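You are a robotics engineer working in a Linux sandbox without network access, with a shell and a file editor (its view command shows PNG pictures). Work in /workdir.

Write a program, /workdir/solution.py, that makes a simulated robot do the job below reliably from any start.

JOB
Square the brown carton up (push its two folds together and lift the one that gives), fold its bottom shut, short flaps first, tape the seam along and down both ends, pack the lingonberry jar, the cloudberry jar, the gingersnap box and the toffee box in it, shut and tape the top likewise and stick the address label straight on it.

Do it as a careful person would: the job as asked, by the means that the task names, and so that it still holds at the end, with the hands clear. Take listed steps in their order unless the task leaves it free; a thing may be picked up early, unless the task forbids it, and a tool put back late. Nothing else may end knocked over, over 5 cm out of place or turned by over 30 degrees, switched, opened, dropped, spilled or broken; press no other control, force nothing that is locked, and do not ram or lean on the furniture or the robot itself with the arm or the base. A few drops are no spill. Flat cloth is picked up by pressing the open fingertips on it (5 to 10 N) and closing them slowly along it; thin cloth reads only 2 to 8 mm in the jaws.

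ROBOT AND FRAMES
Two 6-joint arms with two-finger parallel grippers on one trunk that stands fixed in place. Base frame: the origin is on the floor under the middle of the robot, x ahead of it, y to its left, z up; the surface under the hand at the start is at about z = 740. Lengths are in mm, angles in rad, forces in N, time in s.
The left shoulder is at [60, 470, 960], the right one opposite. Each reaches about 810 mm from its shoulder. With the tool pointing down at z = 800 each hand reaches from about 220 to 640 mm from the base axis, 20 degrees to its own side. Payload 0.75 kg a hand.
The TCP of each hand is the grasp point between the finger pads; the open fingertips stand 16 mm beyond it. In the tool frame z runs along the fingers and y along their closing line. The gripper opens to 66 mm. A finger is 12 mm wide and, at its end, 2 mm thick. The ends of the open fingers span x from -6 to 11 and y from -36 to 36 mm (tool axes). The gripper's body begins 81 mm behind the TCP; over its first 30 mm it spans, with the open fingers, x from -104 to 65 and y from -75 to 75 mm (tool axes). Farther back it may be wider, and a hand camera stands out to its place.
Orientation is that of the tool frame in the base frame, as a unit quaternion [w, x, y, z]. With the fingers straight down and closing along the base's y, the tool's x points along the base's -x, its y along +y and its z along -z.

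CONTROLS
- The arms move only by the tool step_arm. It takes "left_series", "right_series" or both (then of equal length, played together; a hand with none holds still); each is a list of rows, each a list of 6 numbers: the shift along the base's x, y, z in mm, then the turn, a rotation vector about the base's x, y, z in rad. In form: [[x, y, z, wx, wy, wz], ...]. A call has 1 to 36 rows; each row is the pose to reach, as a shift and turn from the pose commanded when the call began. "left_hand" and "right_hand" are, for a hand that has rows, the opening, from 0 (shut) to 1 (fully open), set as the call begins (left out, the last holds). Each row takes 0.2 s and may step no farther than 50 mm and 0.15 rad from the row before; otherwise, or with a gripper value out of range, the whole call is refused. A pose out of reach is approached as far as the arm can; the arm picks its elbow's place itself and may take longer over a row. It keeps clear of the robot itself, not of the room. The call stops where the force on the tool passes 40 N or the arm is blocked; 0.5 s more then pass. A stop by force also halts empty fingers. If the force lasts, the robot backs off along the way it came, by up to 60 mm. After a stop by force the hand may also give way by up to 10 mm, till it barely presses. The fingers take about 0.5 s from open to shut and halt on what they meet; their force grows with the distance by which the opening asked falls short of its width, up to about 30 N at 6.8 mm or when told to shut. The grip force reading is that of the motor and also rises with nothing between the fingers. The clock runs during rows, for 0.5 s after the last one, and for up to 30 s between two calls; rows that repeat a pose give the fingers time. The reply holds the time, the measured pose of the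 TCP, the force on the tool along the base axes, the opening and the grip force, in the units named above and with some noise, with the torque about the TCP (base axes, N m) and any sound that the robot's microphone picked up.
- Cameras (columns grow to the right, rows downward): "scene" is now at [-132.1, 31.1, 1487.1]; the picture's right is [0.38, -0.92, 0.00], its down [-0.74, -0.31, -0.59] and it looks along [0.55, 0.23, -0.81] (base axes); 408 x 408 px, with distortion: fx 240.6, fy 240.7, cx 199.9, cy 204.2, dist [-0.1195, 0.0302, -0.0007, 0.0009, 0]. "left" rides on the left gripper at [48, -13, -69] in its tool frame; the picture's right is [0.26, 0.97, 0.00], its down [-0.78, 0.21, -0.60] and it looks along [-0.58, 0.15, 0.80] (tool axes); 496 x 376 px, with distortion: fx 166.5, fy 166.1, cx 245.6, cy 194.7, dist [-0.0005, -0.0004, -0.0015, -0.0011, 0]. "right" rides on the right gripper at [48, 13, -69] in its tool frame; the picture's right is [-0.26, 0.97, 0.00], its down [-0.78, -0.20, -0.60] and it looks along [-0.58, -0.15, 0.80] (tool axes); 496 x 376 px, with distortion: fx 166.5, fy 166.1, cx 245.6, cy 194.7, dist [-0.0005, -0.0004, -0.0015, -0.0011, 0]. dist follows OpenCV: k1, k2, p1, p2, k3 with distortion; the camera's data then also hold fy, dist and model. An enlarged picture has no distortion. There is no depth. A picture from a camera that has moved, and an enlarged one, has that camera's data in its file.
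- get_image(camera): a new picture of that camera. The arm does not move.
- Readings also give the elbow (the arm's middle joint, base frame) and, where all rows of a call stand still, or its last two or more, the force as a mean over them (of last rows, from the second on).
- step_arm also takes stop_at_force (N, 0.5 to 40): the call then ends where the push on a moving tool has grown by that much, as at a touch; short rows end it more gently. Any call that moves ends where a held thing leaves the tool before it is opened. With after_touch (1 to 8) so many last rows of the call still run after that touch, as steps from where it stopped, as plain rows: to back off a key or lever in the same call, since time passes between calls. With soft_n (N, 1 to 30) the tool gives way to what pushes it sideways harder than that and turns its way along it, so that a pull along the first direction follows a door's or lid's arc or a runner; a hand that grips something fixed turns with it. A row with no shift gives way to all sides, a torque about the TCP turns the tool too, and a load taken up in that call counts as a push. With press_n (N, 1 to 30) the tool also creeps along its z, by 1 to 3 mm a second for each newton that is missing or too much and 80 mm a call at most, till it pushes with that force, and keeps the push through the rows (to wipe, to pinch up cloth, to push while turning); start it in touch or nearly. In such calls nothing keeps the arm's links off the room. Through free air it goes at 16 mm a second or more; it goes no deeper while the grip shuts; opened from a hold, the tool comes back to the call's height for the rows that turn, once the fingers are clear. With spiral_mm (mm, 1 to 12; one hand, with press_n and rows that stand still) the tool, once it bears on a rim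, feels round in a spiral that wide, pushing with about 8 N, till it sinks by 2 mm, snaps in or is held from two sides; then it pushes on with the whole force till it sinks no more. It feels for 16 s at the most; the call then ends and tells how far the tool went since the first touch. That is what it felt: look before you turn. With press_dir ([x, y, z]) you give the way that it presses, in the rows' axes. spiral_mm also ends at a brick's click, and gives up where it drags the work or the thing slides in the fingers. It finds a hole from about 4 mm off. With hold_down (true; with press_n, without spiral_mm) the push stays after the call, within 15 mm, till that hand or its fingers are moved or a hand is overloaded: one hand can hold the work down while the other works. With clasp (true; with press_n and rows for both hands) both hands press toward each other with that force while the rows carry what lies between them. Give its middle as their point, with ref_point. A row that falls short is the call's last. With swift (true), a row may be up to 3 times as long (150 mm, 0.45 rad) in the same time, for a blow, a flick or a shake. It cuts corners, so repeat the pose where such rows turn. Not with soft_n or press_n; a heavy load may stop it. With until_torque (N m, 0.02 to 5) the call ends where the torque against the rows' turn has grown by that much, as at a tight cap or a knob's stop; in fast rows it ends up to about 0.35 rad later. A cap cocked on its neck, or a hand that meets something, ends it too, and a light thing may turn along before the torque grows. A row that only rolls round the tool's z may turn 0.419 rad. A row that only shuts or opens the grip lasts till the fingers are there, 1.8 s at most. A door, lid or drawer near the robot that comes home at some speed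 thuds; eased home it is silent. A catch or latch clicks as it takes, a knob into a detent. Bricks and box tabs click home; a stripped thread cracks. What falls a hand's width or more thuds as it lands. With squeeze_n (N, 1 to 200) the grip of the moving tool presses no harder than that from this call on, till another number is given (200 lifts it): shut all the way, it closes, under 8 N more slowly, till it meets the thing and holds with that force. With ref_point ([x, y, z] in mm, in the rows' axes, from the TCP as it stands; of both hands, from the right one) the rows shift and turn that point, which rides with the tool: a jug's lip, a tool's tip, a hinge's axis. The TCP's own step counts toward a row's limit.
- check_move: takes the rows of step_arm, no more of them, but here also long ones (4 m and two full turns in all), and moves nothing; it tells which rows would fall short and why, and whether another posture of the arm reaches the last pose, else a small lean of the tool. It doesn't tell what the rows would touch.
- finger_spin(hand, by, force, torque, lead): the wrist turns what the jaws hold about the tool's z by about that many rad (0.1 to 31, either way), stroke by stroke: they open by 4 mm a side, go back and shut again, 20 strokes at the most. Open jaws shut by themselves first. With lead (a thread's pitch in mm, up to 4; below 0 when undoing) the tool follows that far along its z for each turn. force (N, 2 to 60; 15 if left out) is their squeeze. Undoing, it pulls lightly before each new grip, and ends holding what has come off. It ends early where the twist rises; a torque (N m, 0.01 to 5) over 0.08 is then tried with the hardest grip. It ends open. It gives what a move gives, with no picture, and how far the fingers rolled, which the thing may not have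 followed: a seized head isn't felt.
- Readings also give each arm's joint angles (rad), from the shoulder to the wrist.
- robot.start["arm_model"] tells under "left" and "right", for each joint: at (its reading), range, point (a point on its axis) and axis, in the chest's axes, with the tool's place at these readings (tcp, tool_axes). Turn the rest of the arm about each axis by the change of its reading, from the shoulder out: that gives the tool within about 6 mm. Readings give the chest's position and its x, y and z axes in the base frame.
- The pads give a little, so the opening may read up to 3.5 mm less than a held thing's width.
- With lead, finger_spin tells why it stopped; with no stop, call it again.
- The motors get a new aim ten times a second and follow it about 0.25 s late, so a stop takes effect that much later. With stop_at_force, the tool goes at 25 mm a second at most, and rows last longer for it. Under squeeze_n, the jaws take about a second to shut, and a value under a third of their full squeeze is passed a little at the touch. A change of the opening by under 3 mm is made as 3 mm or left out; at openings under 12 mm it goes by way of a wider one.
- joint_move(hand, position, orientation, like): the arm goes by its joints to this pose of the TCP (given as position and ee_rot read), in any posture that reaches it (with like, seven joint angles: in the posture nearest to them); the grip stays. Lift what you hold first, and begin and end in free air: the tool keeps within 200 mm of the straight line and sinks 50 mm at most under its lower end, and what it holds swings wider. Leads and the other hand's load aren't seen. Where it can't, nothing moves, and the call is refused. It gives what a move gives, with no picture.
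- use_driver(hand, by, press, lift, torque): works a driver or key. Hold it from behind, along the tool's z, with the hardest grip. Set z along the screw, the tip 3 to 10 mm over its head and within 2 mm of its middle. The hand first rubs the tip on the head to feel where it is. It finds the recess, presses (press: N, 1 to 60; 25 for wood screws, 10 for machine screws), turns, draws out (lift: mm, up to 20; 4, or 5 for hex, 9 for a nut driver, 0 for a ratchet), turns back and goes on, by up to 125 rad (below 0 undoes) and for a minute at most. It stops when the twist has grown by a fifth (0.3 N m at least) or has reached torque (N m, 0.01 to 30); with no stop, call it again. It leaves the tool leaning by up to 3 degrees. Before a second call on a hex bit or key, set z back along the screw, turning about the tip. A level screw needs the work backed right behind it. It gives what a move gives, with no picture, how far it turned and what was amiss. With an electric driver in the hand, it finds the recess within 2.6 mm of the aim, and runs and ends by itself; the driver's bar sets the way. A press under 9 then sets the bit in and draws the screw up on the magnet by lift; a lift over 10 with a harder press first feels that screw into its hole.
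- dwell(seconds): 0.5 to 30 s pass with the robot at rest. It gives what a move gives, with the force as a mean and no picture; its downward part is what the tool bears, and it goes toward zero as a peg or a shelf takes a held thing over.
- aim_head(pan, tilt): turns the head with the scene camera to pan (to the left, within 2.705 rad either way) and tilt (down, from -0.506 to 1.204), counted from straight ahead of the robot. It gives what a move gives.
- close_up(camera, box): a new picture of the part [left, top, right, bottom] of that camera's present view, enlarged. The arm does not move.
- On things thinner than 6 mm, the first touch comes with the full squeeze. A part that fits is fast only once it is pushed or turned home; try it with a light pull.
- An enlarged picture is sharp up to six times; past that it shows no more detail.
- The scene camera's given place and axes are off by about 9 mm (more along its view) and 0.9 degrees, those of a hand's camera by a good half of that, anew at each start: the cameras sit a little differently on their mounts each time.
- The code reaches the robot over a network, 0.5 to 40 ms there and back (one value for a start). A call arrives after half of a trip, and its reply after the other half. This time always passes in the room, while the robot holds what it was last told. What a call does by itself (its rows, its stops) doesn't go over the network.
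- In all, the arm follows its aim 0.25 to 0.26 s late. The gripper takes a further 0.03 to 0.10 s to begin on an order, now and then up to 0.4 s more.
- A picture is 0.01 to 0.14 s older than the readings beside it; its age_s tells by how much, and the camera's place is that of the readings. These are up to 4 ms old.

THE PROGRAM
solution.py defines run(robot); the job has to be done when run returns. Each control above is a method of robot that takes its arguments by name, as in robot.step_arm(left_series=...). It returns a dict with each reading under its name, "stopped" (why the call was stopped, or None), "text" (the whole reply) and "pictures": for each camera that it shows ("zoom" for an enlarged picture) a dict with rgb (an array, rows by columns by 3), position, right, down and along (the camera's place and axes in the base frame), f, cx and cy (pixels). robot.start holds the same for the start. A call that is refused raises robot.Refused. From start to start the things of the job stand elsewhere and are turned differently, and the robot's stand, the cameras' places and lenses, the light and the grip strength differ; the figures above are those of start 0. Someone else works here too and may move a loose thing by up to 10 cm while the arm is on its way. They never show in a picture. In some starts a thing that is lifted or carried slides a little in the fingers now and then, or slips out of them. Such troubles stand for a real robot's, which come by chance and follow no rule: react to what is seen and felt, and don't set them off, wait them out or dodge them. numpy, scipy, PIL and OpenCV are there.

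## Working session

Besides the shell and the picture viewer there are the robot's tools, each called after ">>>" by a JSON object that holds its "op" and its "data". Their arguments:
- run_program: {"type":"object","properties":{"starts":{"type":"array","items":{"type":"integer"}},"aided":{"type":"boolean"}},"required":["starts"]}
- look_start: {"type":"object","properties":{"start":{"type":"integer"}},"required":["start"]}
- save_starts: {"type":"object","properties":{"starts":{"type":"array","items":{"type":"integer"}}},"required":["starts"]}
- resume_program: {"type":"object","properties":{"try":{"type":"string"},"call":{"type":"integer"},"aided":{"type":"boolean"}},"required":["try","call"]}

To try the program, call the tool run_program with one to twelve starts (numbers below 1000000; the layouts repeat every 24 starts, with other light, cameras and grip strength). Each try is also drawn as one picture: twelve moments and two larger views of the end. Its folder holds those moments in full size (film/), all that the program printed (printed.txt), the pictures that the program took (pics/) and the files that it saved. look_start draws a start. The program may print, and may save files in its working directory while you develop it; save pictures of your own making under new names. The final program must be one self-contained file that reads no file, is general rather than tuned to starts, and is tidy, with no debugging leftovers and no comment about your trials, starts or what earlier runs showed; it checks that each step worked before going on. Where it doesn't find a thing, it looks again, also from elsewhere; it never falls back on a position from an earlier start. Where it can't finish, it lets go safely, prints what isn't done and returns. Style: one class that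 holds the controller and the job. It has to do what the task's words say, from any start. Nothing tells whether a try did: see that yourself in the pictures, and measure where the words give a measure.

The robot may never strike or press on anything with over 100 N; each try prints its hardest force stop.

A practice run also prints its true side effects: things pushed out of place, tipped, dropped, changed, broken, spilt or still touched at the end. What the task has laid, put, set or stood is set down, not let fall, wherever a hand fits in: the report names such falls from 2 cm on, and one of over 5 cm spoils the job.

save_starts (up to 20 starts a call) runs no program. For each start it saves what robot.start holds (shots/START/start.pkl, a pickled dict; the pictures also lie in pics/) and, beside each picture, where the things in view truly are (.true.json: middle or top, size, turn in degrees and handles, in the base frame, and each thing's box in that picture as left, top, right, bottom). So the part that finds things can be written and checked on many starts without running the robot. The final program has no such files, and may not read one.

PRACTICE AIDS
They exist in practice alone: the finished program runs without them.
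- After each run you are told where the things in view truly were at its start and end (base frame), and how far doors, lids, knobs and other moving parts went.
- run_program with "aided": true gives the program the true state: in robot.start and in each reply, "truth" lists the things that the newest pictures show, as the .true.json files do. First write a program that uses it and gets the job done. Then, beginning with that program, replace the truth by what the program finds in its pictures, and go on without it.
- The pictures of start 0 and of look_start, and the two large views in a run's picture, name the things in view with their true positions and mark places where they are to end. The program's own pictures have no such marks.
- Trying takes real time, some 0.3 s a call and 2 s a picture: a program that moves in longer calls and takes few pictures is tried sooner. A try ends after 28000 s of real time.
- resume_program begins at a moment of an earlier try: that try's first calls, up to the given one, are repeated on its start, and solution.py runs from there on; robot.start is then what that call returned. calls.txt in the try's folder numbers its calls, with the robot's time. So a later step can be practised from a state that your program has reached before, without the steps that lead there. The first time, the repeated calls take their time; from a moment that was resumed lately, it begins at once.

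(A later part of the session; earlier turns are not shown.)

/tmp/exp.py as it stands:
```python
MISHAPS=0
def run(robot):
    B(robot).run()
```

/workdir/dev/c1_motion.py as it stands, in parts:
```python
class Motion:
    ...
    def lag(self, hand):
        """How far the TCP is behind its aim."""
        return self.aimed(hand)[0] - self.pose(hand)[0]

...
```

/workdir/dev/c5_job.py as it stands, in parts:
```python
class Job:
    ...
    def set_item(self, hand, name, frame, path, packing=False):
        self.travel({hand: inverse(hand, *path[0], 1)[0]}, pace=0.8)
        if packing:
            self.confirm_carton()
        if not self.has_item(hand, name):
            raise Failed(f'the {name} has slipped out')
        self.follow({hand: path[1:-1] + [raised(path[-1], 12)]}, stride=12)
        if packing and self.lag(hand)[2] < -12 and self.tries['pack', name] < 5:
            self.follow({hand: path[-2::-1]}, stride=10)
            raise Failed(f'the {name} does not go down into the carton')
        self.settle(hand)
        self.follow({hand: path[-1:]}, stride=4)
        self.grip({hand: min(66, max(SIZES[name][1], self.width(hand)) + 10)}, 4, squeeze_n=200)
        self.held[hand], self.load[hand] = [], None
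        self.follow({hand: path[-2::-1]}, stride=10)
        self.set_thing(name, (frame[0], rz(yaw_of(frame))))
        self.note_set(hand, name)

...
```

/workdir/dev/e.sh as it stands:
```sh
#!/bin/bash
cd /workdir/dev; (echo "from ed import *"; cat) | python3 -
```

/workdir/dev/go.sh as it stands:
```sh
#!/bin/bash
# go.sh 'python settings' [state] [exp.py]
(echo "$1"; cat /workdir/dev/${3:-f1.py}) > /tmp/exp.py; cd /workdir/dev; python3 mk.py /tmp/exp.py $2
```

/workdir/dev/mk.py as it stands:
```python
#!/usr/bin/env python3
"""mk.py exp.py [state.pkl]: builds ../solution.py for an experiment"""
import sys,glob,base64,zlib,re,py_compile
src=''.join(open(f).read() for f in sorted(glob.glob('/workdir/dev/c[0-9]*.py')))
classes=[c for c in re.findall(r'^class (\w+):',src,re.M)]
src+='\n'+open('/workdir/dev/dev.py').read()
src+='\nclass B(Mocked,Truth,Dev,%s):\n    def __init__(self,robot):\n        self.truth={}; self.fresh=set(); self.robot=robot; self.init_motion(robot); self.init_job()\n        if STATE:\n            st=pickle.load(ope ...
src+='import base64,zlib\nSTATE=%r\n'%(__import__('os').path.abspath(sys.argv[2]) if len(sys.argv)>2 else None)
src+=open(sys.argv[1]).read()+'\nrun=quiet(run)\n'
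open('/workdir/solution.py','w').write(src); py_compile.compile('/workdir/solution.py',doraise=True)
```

```bash
cd /workdir/dev; ./e.sh <<'EOF'
sub('c5_job.py', "if packing and self.lag(hand)[2] < -12", "if packing and self.lag(hand)[2] < -16")
EOF
./go.sh 'MISHAPS=4'
```

```text
(no output)
```

>>> {"op": "run_program", "data": {"starts": [149,150,152,153], "aided": true}}

```text
start 149: the program ran to its end; ended at 239 s after 166 calls; force stops 0; side effects: none; picture: runs/115_start149/film.png
truly, at the start (base frame, mm): brown carton middle [440.0, -160.0, 742.0], turned -99.0 degrees; lingonberry jar middle [428.0, 331.0, 781.0], turned -86.0 degrees; brown carton inside top [396.0, -153.0, 813.0], turned -99.0 degrees; cloudberry jar middle [435.0, 221.0, 781.0], turned -86.0 degrees; gingersnap box middle [342.0, 325.0, 768.0], turned -86.0 degrees; toffee box middle [349.0, 215.0, 765.0], turned -86.0 degrees; address label middle [534.0, 130.0, 815.0], turned -90.0 degrees; preserve board middle [390.0, 273.0, 744.0], turned -86.0 degrees; brown carton left bottom flap middle [363.0, -117.0, 748.0], turned to 0.0 degrees (shut 90.0, open 0.0); brown carton front bottom flap middle [355.0, -147.0, 742.0], turned to 0.0 degrees (shut 90.0, open 0.0); brown carton left wall middle [445.0, -130.0, 748.0], turned to 2.0 degrees (shut 90.0, open 0.0); label feeder middle [560.0, 130.0, 777.0], turned -90.0 degrees; brown carton back bottom flap middle [334.0, -285.0, 751.0], turned to 0.0 degrees (shut 90.0, open 0.0); brown carton left top flap middle [526.0, -142.0, 748.0], turned to 0.0 degrees (shut 90.0, open 0.0); brown carton back wall middle [419.0, -298.0, 751.0], turned to 178.0 degrees (shut 90.0, open 0.0); brown carton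 front top flap middle [526.0, -173.0, 742.0], turned to 0.0 degrees (shut 90.0, open 0.0)
truly, at the end (base frame, mm): brown carton middle [433.0, -260.0, 742.0], turned -87.0 degrees; lingonberry jar middle [428.0, 331.0, 781.0], turned -86.0 degrees; brown carton inside top [389.0, -263.0, 813.0], turned -87.0 degrees; cloudberry jar middle [435.0, 221.0, 781.0], turned -86.0 degrees; gingersnap box middle [342.0, 325.0, 768.0], turned -86.0 degrees; toffee box middle [349.0, 215.0, 765.0], turned -86.0 degrees; address label middle [534.0, 130.0, 815.0], turned -90.0 degrees; brown carton back bottom flap middle [348.0, -273.0, 885.0], turned to 0.0 degrees (shut 90.0, open 0.0); brown carton right bottom flap middle [357.0, -370.0, 813.0], turned to 0.1 degrees (shut 90.0, open 0.0); brown carton left bottom flap middle [346.0, -167.0, 814.0], turned to 0.0 degrees (shut 90.0, open 0.0); brown carton back wall middle [434.0, -269.0, 885.0], turned to 93.5 degrees (shut 90.0, open 0.0); brown carton front bottom flap middle [347.0, -265.0, 742.0], turned to 0.9 degrees (shut 90.0, open 0.0); brown carton right wall middle [439.0, -366.0, 813.0], turned to 86.5 degrees (shut 90.0, open 0.0); brown carton left wall middle [428.0, -163.0, 814.0], turned to 86.5 degrees (shut 90.0, open 0.0); brown carton back top flap middle [520.0, -264.0, 885.0], turned to 0.1 degrees (shut 90.0, open 0.0); brown carton right top flap middle [521.0, -362.0, 813.0], turned to -0.0 degrees (shut 90.0, open 0.0)
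truly, parts that move: brown carton left bottom flap turns from 90 (shut) to 0 (open) degrees: 0 at the start, 0 to 0 on the way, 0 at the end; brown carton front bottom flap turns from 90 (shut) to 0 (open) degrees: 0 at the start, 0 to 0.9 on the way, 0.9 at the end; brown carton left wall turns from 90 (shut) to 0 (open) degrees: 2 at the start, 2 to 135.1 on the way, 86.5 at the end; brown carton back bottom flap turns from 90 (shut) to 0 (open) degrees: 0 at the start, 0 to 0 on the way, 0 at the end; brown carton left top flap turns from 90 (shut) to 0 (open) degrees: 0 at the start, 0 to 0 on the way, 0 at the end; brown carton back wall turns from 90 (shut) to 0 (open) degrees: 178 at the start, 45 to 178 on the way, 93.5 at the end; brown carton front top flap turns from 90 (shut) to 0 (open) degrees: 0 at the start, 0 to 0.2 on the way, 0.2 at the end; brown carton back top flap turns from 90 (shut) to 0 (open) degrees: 0 at the start, 0 to 0.1 on the way, 0.1 at the end
EXC KeyError('mishaps') [('run', 2715), ('run', 2733), ('run', 2033), ('do_job', 2019), ('let_everything_go', 2691)]

start 150: the program ran to its end; ended at 1486 s after 789 calls; force stops 4, the hardest at 61 N; side effects: none; picture: runs/115_start150/film.png
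truly, at the start (base frame, mm): brown carton middle [388.0, -152.0, 742.0], turned -80.0 degrees; lingonberry jar middle [379.0, 193.0, 781.0], turned -87.0 degrees; brown carton inside top [344.0, -160.0, 813.0], turned -80.0 degrees; cloudberry jar middle [385.0, 83.0, 781.0], turned -87.0 degrees; gingersnap box middle [292.0, 188.0, 768.0], turned -87.0 degrees; toffee box middle [298.0, 78.0, 765.0], turned -87.0 degrees; address label middle [517.0, 141.0, 815.0], turned -111.0 degrees; brown carton left bottom flap middle [302.0, -137.0, 748.0], turned to 0.0 degrees (shut 90.0, open 0.0); brown carton left wall middle [383.0, -123.0, 748.0], turned to 2.0 degrees (shut 90.0, open 0.0); brown carton front bottom flap middle [303.0, -168.0, 742.0], turned to 0.0 degrees (shut 90.0, open 0.0); brown carton left top flap middle [464.0, -108.0, 748.0], turned to 0.0 degrees (shut 90.0, open 0.0); brown carton back bottom flap middle [328.0, -305.0, 751.0], turned to 0.0 degrees (shut 90.0, open 0.0); brown carton front top flap middle [473.0, -137.0, 742.0], turned to 0.0 degrees (shut 90.0, open 0.0); brown carton back wall middle [413.0, -290.0, 751.0], turned to 178.0 degrees (shut 90.0, open 0.0); brown carton back top flap middle [498.0, -274.0, 751.0], turned to 0.0 degrees (shut 90.0, open 0.0); preserve board middle [340.0, 136.0, 744.0], turned -87.0 degrees
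truly, at the end (base frame, mm): brown carton middle [416.0, -88.0, 792.0], turned -55.0 degrees; lingonberry jar middle [332.0, -149.0, 776.0], turned -47.0 degrees; address label middle [331.0, -149.0, 845.0], turned -146.0 degrees; blue tape gun middle [449.0, -545.0, 769.0], turned 10.0 degrees; brown carton right top flap middle [395.0, -187.0, 839.0], turned to 89.9 degrees (shut 90.0, open 0.0); brown carton right wall middle [417.0, -216.0, 792.0], turned to 87.3 degrees (shut 90.0, open 0.0); brown carton back top flap middle [331.0, -155.0, 843.0], turned to 90.3 degrees (shut 90.0, open 0.0)
truly, parts that move: brown carton left bottom flap turns from 90 (shut) to 0 (open) degrees: 0 at the start, -1.6 to 152.9 on the way, 89.7 at the end; brown carton left wall turns from 90 (shut) to 0 (open) degrees: 2 at the start, 2 to 135.1 on the way, 87.3 at the end; brown carton front bottom flap turns from 90 (shut) to 0 (open) degrees: 0 at the start, 0 to 90.4 on the way, 90 at the end; brown carton left top flap turns from 90 (shut) to 0 (open) degrees: 0 at the start, 0 to 133.1 on the way, 89.9 at the end; brown carton back bottom flap turns from 90 (shut) to 0 (open) degrees: 0 at the start, 0 to 90.5 on the way, 90 at the end; brown carton front top flap turns from 90 (shut) to 0 (open) degrees: 0 at the start, -102.3 to 90.8 on the way, 90.2 at the end; brown carton back wall turns from 90 (shut) to 0 (open) degrees: 178 at the start, 45 to 178 on the way, 92.7 at the end; brown carton back top flap turns from 90 (shut) to 0 (open) degrees: 0 at the start, -115.8 to 90.4 on the way, 90.3 at the end
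END

start 152: the program ran to its end; ended at 1195 s after 622 calls; force stops 0; side effects: none; picture: runs/115_start152/film.png
truly, at the start (base frame, mm): lingonberry jar middle [321.0, 153.0, 781.0], turned 87.0 degrees; brown carton inside top [398.0, -134.0, 813.0], turned -89.0 degrees; cloudberry jar middle [327.0, 263.0, 781.0], turned 87.0 degrees; gingersnap box middle [408.0, 148.0, 768.0], turned 87.0 degrees; toffee box middle [414.0, 258.0, 765.0], turned 87.0 degrees; address label middle [518.0, 76.0, 815.0], turned -84.0 degrees; brown carton left bottom flap middle [360.0, -105.0, 748.0], turned to 0.0 degrees (shut 90.0, open 0.0); preserve board middle [366.0, 206.0, 744.0], turned 87.0 degrees; brown carton front bottom flap middle [356.0, -135.0, 742.0], turned to 0.0 degrees (shut 90.0, open 0.0); brown carton left wall middle [442.0, -103.0, 748.0], turned to 2.0 degrees (shut 90.0, open 0.0); brown carton back bottom flap middle [359.0, -275.0, 751.0], turned to 0.0 degrees (shut 90.0, open 0.0); label feeder middle [544.0, 79.0, 777.0], turned -84.0 degrees; brown carton back wall middle [445.0, -273.0, 751.0], turned to 178.0 degrees (shut 90.0, open 0.0); brown carton left top flap middle [524.0, -102.0, 748.0], turned to 0.0 degrees (shut 90.0, open 0.0); brown carton front top flap middle [529.0, -132.0, 742.0], turned to 0.0 degrees (shut 90.0, open 0.0)
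truly, at the end (base frame, mm): brown carton middle [393.0, -91.0, 792.0], turned -55.0 degrees; cloudberry jar middle [321.0, -142.0, 776.0], turned 92.0 degrees; address label middle [311.0, -147.0, 845.0], turned -145.0 degrees; blue tape gun middle [421.0, -532.0, 769.0], turned -2.0 degrees; brown carton right top flap middle [372.0, -189.0, 839.0], turned to 89.9 degrees (shut 90.0, open 0.0); brown carton right wall middle [393.0, -218.0, 792.0], turned to 88.2 degrees (shut 90.0, open 0.0); brown carton back top flap middle [307.0, -156.0, 843.0], turned to 90.3 degrees (shut 90.0, open 0.0)
truly, parts that move: brown carton left bottom flap turns from 90 (shut) to 0 (open) degrees: 0 at the start, 0 to 149.8 on the way, 89.7 at the end; brown carton front bottom flap turns from 90 (shut) to 0 (open) degrees: 0 at the start, -1.8 to 90.6 on the way, 90 at the end; brown carton left wall turns from 90 (shut) to 0 (open) degrees: 2 at the start, 2 to 135.1 on the way, 88.2 at the end; brown carton back bottom flap turns from 90 (shut) to 0 (open) degrees: 0 at the start, -1.8 to 90.7 on the way, 90 at the end; brown carton back wall turns from 90 (shut) to 0 (open) degrees: 178 at the start, 45 to 178 on the way, 91.8 at the end; brown carton left top flap turns from 90 (shut) to 0 (open) degrees: 0 at the start, 0 to 134.6 on the way, 89.9 at the end; brown carton front top flap turns from 90 (shut) to 0 (open) degrees: 0 at the start, -107 to 90.9 on the way, 90.2 at the end; brown carton right bottom flap turns from 90 (shut) to 0 (open) degrees: -0 at the start, -1.5 to 160 on the way, 89.7 at the end
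END

start 153: the program ran to its end; ended at 1351 s after 660 calls; force stops 0; side effects: none; picture: runs/115_start153/film.png
truly, at the start (base frame, mm): brown carton middle [360.0, -170.0, 742.0], turned -90.0 degrees; lingonberry jar middle [289.0, 81.0, 781.0], turned 88.0 degrees; brown carton inside top [315.0, -170.0, 813.0], turned -90.0 degrees; cloudberry jar middle [293.0, 191.0, 781.0], turned 88.0 degrees; gingersnap box middle [376.0, 78.0, 768.0], turned 88.0 degrees; toffee box middle [380.0, 188.0, 765.0], turned 88.0 degrees; address label middle [484.0, 130.0, 815.0], turned -90.0 degrees; preserve board middle [333.0, 135.0, 744.0], turned 88.0 degrees; label feeder middle [510.0, 130.0, 777.0], turned -90.0 degrees; brown carton left wall middle [360.0, -140.0, 748.0], turned to 2.0 degrees (shut 90.0, open 0.0); brown carton back wall middle [360.0, -310.0, 751.0], turned to 178.0 degrees (shut 90.0, open 0.0); brown carton left top flap middle [442.0, -140.0, 748.0], turned to 0.0 degrees (shut 90.0, open 0.0); brown carton front top flap middle [446.0, -170.0, 742.0], turned to 0.0 degrees (shut 90.0, open 0.0); brown carton left bottom flap middle [278.0, -140.0, 748.0], turned to 0.0 degrees (shut 90.0, open 0.0); brown carton front bottom flap middle [274.0, -170.0, 742.0], turned to 0.0 degrees (shut 90.0, open 0.0); brown carton back top flap middle [446.0, -310.0, 751.0], turned to 0.0 degrees (shut 90.0, open 0.0)
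truly, at the end (base frame, mm): brown carton middle [318.0, -199.0, 861.0], turned -46.0 degrees; lingonberry jar middle [289.0, 81.0, 781.0], turned 88.0 degrees; brown carton inside top [370.0, -149.0, 906.0], turned -46.0 degrees; cloudberry jar middle [293.0, 191.0, 781.0], turned 88.0 degrees; gingersnap box middle [376.0, 78.0, 768.0], turned 88.0 degrees; toffee box middle [380.0, 188.0, 765.0], turned 88.0 degrees; address label middle [484.0, 130.0, 815.0], turned -90.0 degrees; blue tape gun middle [377.0, -507.0, 769.0], turned 6.0 degrees; brown carton right bottom flap middle [418.0, -198.0, 906.0], turned to 93.7 degrees (shut 90.0, open 0.0); brown carton front bottom flap middle [344.0, -174.0, 912.0], turned to 90.3 degrees (shut 90.0, open 0.0); brown carton right wall middle [442.0, -225.0, 861.0], turned to 87.7 degrees (shut 90.0, open 0.0); brown carton back bottom flap middle [400.0, -128.0, 912.0], turned to 90.5 degrees (shut 90.0, open 0.0); brown carton right top flap middle [442.0, -225.0, 779.0], turned to 0.0 degrees (shut 90.0, open 0.0)
truly, parts that move: brown carton left wall turns from 90 (shut) to 0 (open) degrees: 2 at the start, 2 to 135.1 on the way, 87.7 at the end; brown carton back wall turns from 90 (shut) to 0 (open) degrees: 178 at the start, 45 to 178 on the way, 92.3 at the end; brown carton left top flap turns from 90 (shut) to 0 (open) degrees: 0 at the start, 0 to 0 on the way, 0 at the end; brown carton front top flap turns from 90 (shut) to 0 (open) degrees: 0 at the start, -2.1 to 2.4 on the way, 1.1 at the end; brown carton left bottom flap turns from 90 (shut) to 0 (open) degrees: 0 at the start, 0 to 156.1 on the way, 91.5 at the end; brown carton front bottom flap turns from 90 (shut) to 0 (open) degrees: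 0 at the start, -1.7 to 90.5 on the way, 90.3 at the end; brown carton back top flap turns from 90 (shut) to 0 (open) degrees: 0 at the start, -0.4 to 4.1 on the way, 0.2 at the end; brown carton back bottom flap turns from 90 (shut) to 0 (open) degrees: 0 at the start, -1.8 to 90.7 on the way, 90.5 at the end
END
```

```bash
cd /workdir/dev; ls; wc -l c*.py dev.py; cat lq.sh; ls ../runs | tail -8
```

```text
007_start20.pkl
007_start8.pkl
a.txt
a_.py
b.txt
b133.pkl
c0_geom.py
c1_motion.py
c2_cal.py
c3_plan.py
c4_shape.py
c5_job.py
c6_see.py
c7_fit.py
c8_look.py
cal.py
cal125.pkl
cal8.pkl
cd1.py
cl.py
cp.py
cs.py
dev.py
drag16.pkl
drag55.pkl
ds.py
e.sh
e1.py
e10.py
e11.py
e12.py
e13.py
e14.py
e15.py
e16.py
e17.py
e18.py
e19.py
e2.py
e20.py
e21.py
e22.py
e23.py
e24.py
e25.py
e26.py
e27.py
e28.py
e29.py
e3.py
e30.py
e31.py
e32.py
e33.py
e34.py
e35.py
e36.py
e37.py
e4.py
e5.py
e7.py
e8.py
e9.py
ed.py
f1.py
f10.py
f125.pkl
f2.py
f3.py
f4.py
f5.py
f6.py
f7.py
f8.py
f9.py
final.py
fit.py
folded49.pkl
fr.py
g1.py
g2.py
g3.py
g4.py
go.sh
grip13.pkl
hold36.pkl
hover37.pkl
hs.py
im.py
lay.py
ld.py
le.py
lf.sh
lg.sh
lib.py
lp.py
lq.sh
mall.sh
mid52.pkl
mk.py
mk.sh
mm.sh
mock.py
mont.py
mshow.sh
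old
old_c5.txt
p1.py
p10.py
p11.py
p125.pkl
p2.py
p3.py
p4.py
p5.py
p6.py
p7.py
p8.py
p9.py
pk.py
plot.py
pm.py
pre41.pkl
py
q1.py
q2.py
q3.py
q4.py
q5.pkl
q5.py
q6.py
q7.py
q8.py
ready49.pkl
rl.py
ro.py
s125.pkl
sf32.pkl
sf35.pkl
sn.sh
sp.py
sq.py
sq24.pkl
st.py
st137.pkl
st2.py
st3.py
st32.pkl
st4.py
st5.py
st6.py
st7.py
st8.py
sv.py
t1.py
t125.pkl
t133.pkl
t2.py
t2125.pkl
t3.py
t4.py
t80.pkl
taped40.pkl
tools.py
top.py
top2.py
top37.pkl
tp.py
tr.py
tt.py
tv.py
v1.py
v2.py
vert13.pkl
wi.py
wp.pkl
wp.py
wt.py
x1.py
x2.py
x3.py
xv.py
   283 c0_geom.py
   210 c1_motion.py
   150 c2_cal.py
   232 c3_plan.py
   547 c4_shape.py
   616 c5_job.py
   219 c6_see.py
    87 c7_fit.py
   207 c8_look.py
    60 cal.py
     9 cd1.py
    13 cl.py
     7 cp.py
     8 cs.py
   168 dev.py
  2816 total
#!/bin/bash
# lq.sh START [N]: the log without what went well
d=$(ls -d /workdir/runs/*_start$1 | tail -1); python3 - $d/log.txt <<'PY' | tail -${2:-40} | cut -c1-${W:-170}
import sys,re
for l in open(sys.argv[1]):
    l=l.rstrip()
    m=re.search(r'(carton 450|see15 \w+|confirm \w+|grasp) (0\.\d\d)',l)
    if m and float(m[2])>0.45 and 'tilt 9' not in l.replace('tilt 90','') and not re.search(r'turn -?[12]\d',l): continue
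    if re.search(r'^ties|^missing \[\]|dwell|REFUSED joint|heard: snap|^END|opened|set \w+ left.*tilt 0',l): continue
    if l.startswith('=='): print(l.split()[2][:9]+'@'+l.split()[1],end=' '); continue
    print(l)
PY
114_start144
114_start145
114_start146
114_start148
115_start149
115_start150
115_start152
115_start153
```

```bash
cd /workdir/dev; W=150 ./lq.sh 149 | tail -60
```

```text
drag@42 square_up@56    pick square the carton up 5 {'left': (-25, 62, 0), 'right': (-25, 62, 38)}
stand_up@93    pick carry the carton -8 2
Mishap: there is no room to carry the carton.
stand_up@108    pick carry the carton -7 2
  >> 109 right hand out of reach, approached as far as the arm can: row 27 (row 27: the arm would meet the robot's body; short by 4.0 mm and 0.0 rad)
  >> 110 right hand out of reach, approached as far as the arm can: row 1 (row 1: the arm would meet the robot's body; short by 14.0 mm and 0.0 rad)
  >> 111 right hand out of reach, approached as far as the arm can: row 1 (row 1: the arm would meet the robot's body; short by 13.0 mm and 0.0 rad)
Mishap: the right arm does not get through.
stand_up@126    pick carry the carton -6 2
  >> 127 right hand out of reach, approached as far as the arm can: row 27 (row 27: the arm would meet the robot's body; short by 8.0 mm and 0.0 rad)
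  >> 128 right hand out of reach, approached as far as the arm can: row 1 (row 1: the arm would meet the robot's body; short by 17.0 mm and 0.0 rad)
  >> 129 right hand out of reach, approached as far as the arm can: row 1 (row 1: the arm would meet the robot's body; short by 15.0 mm and 0.0 rad)
Mishap: the right arm does not get through.
stand_up@144    pick carry the carton -6 2
  >> 145 right hand out of reach, approached as far as the arm can: row 27 (row 27: the arm would meet the robot's body; short by 6.0 mm and 0.0 rad)
  >> 146 right hand out of reach, approached as far as the arm can: row 1 (row 1: the arm would meet the robot's body; short by 16.0 mm and 0.0 rad)
  >> 147 right hand out of reach, approached as far as the arm can: row 1 (row 1: the arm would meet the robot's body; short by 15.0 mm and 0.0 rad)
Mishap: the right arm does not get through.
stand_up@162    pick carry the carton -6 2
  >> 163 right hand out of reach, approached as far as the arm can: row 28 (row 28: the arm would meet the robot's body; short by 10.0 mm and 0.0 rad)
  >> 164 right hand out of reach, approached as far as the arm can: row 1 (row 1: the arm would meet the robot's body; short by 12.0 mm and 0.0 rad)
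  >> 165 right hand out of reach, approached as far as the arm can: row 1 (row 1: the arm would meet the robot's body; short by 12.0 mm and 0.0 rad)
Mishap: the right arm does not get through.
EXC KeyError('mishaps') [('run', 2715), ('run', 2733), ('run', 2033), ('do_job', 2019), ('let_everything_go', 2691)]
```

```bash
cd /workdir/dev; W=150 ./lq.sh 153 200 | tail -70; echo ------; W=150 ./lq.sh 150 200 | tail -60
```

```text
drag@42 square_up@55 stand_up@93 stand_up@102    pick carry the carton 5 1
stand_up@118 fold_shor@128 fold_long@138 tape@153 157    confirm gun 0.42 [ 368. -510.] [-0. -0.  0.] 0 tilt 0
159    confirm gun 0.30 [ 368. -510.] [-0. -1.  0.] 0 tilt 0
217   grasp 0.45 turn -0 err [  1. -11.   7.] w 22.0
233   tape [1. 1. 1.]
tape@234 238    confirm gun 0.43 [ 366. -507.] [-0. -0.  0.] 1 tilt 0
240    confirm gun 0.29 [ 367. -507.] [-0. -1.  0.] 1 tilt 0
313   tape [1. 1. 1.]
tape@314 318    confirm gun 0.40 [ 363. -507.] [-1. -0.  0.] 0 tilt 0
320    confirm gun 0.30 [ 363. -507.] [-1. -1.  0.] 0 tilt 0
402   tape [0. 0. 0.]
tape@403 407    confirm gun 0.42 [ 364. -506.] [0. 0. 0.] 1 tilt 0
409    confirm gun 0.29 [ 365. -507.] [ 1. -1.  0.] 1 tilt 0
486   tape [1. 1. 1.]
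tape@487 491    confirm gun 0.42 [ 365. -507.] [ 1. -1.  0.] 0 tilt 0
493    confirm gun 0.30 [ 365. -507.] [ 1. -1.  0.] 1 tilt 0
577   tape [2. 2. 2.]
tape@578 582    confirm gun 0.43 [ 365. -506.] [-0.  0.  0.] 1 tilt 0
584    confirm gun 0.28 [ 365. -507.] [ 0. -1.  0.] 1 tilt 0
659   tape [1. 1. 1.]
tape@660 Not done: shut and tape the bottom, pack the gingersnap box, pack the toffee box, pack the lingonberry jar, pack the cloudberry jar, shut and
------
drag@42 square_up@56 STOP 82 stopped in row 7 (left hand): the force on the tool passed its limit at 40 N (the readings
stand_up@91 stand_up@100    pick carry the carton 8 1
fold_shor@116 fold_long@126    pick fold a long flap 8 ('left', 1, 0, 40)
tape@141 147    confirm gun 0.34 [ 445. -549.] [ 0. -1.  0.] 0 tilt 0
STOP 160 stopped in row 5 (left hand): the force on the tool passed its limit at 40 N (the readings
Mishap: the tape does not run.
tape@230 236    confirm gun 0.35 [ 444. -547.] [ 1. -0.  0.] 0 tilt 0
295   grasp 0.42 turn -18 err [ -7. -26.  48.] w 23.6
300   grasp 0.51 turn -13 err [ 2. -2. -2.] w 22.0
roll_over@312    pick clasp the carton 2 {'left': (25, 56), 'right': (90, 33)}
stand_up@341    pick carry the carton 2 2
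stand_up@351 splay@363 pack@371 388    set toffee right [54. 24. 25.] -91 tilt 0
390   packed toffee 0.44
pack@391 pack@407 425    set ginger right [-61.  20.  27.] -89 tilt 0
427   packed ginger 0.37
pack@428 pack@446 463    set cloudb right [-3. 43. 37.] -13 tilt 0
pack@466 pack@483 500    set lingon right [ -4. -32.  36.] 8 tilt 0
fold_shor@503 fold_long@513 tape@527 533    confirm gun 0.34 [ 442. -548.] [ 0. -1.  0.] 0 tilt 0
591   grasp 0.41 turn -18 err [-10. -22.  50.] w 23.2
596   grasp 0.34 turn -39 err [ 20.  -4. -13.] w 22.0
596   grasp 0.40 turn -54 err [-8. -4.  5.] w 22.0
STOP 598 stopped in row 18 (right hand): the force on the tool passed its limit at 61 N (the readin
STOP 599 stopped in row 3 (right hand): the force on the tool passed its limit at 44 N (the reading
Mishap: the right hand is held up.
tape@611 617    confirm gun 0.36 [ 447. -543.] [ 0. -1.  0.] 0 tilt 0
  >> 626 right hand out of reach, approached as far as the arm can: row 3 (row 3: the arm can't take that pose from this posture; short by 4.0 mm and 
  >> 628 right hand out of reach, approached as far as the arm can: row 1 (row 1: the arm can't take that pose from this posture; short by 9.0 mm and 
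  >> 630 right hand out of reach, approached as far as the arm can: row 1 (row 1: the arm can't take that pose from this posture; short by 14.0 mm and
Mishap: the right arm does not get through.
tape@651 659    confirm gun 0.37 [ 443. -545.] [ 1. -0.  0.] 1 tilt 0
718   grasp 0.37 turn -19 err [ -6. -28.  49.] w 23.6
718   grasp 0.37 turn -19 err [ -6. -28.  49.] w 23.6
label@736   >> 748 left hand out of reach, approached as far as the arm can: row 3 (row 3: the arm can't take that pose from this posture; short by 5.
752   feeder 0.01
789   label 0.94 [ -1. -33. 106.] -1 (array([ -3., -33., 105.]), -91, 0)
The carton is packed, taped and labelled.
```

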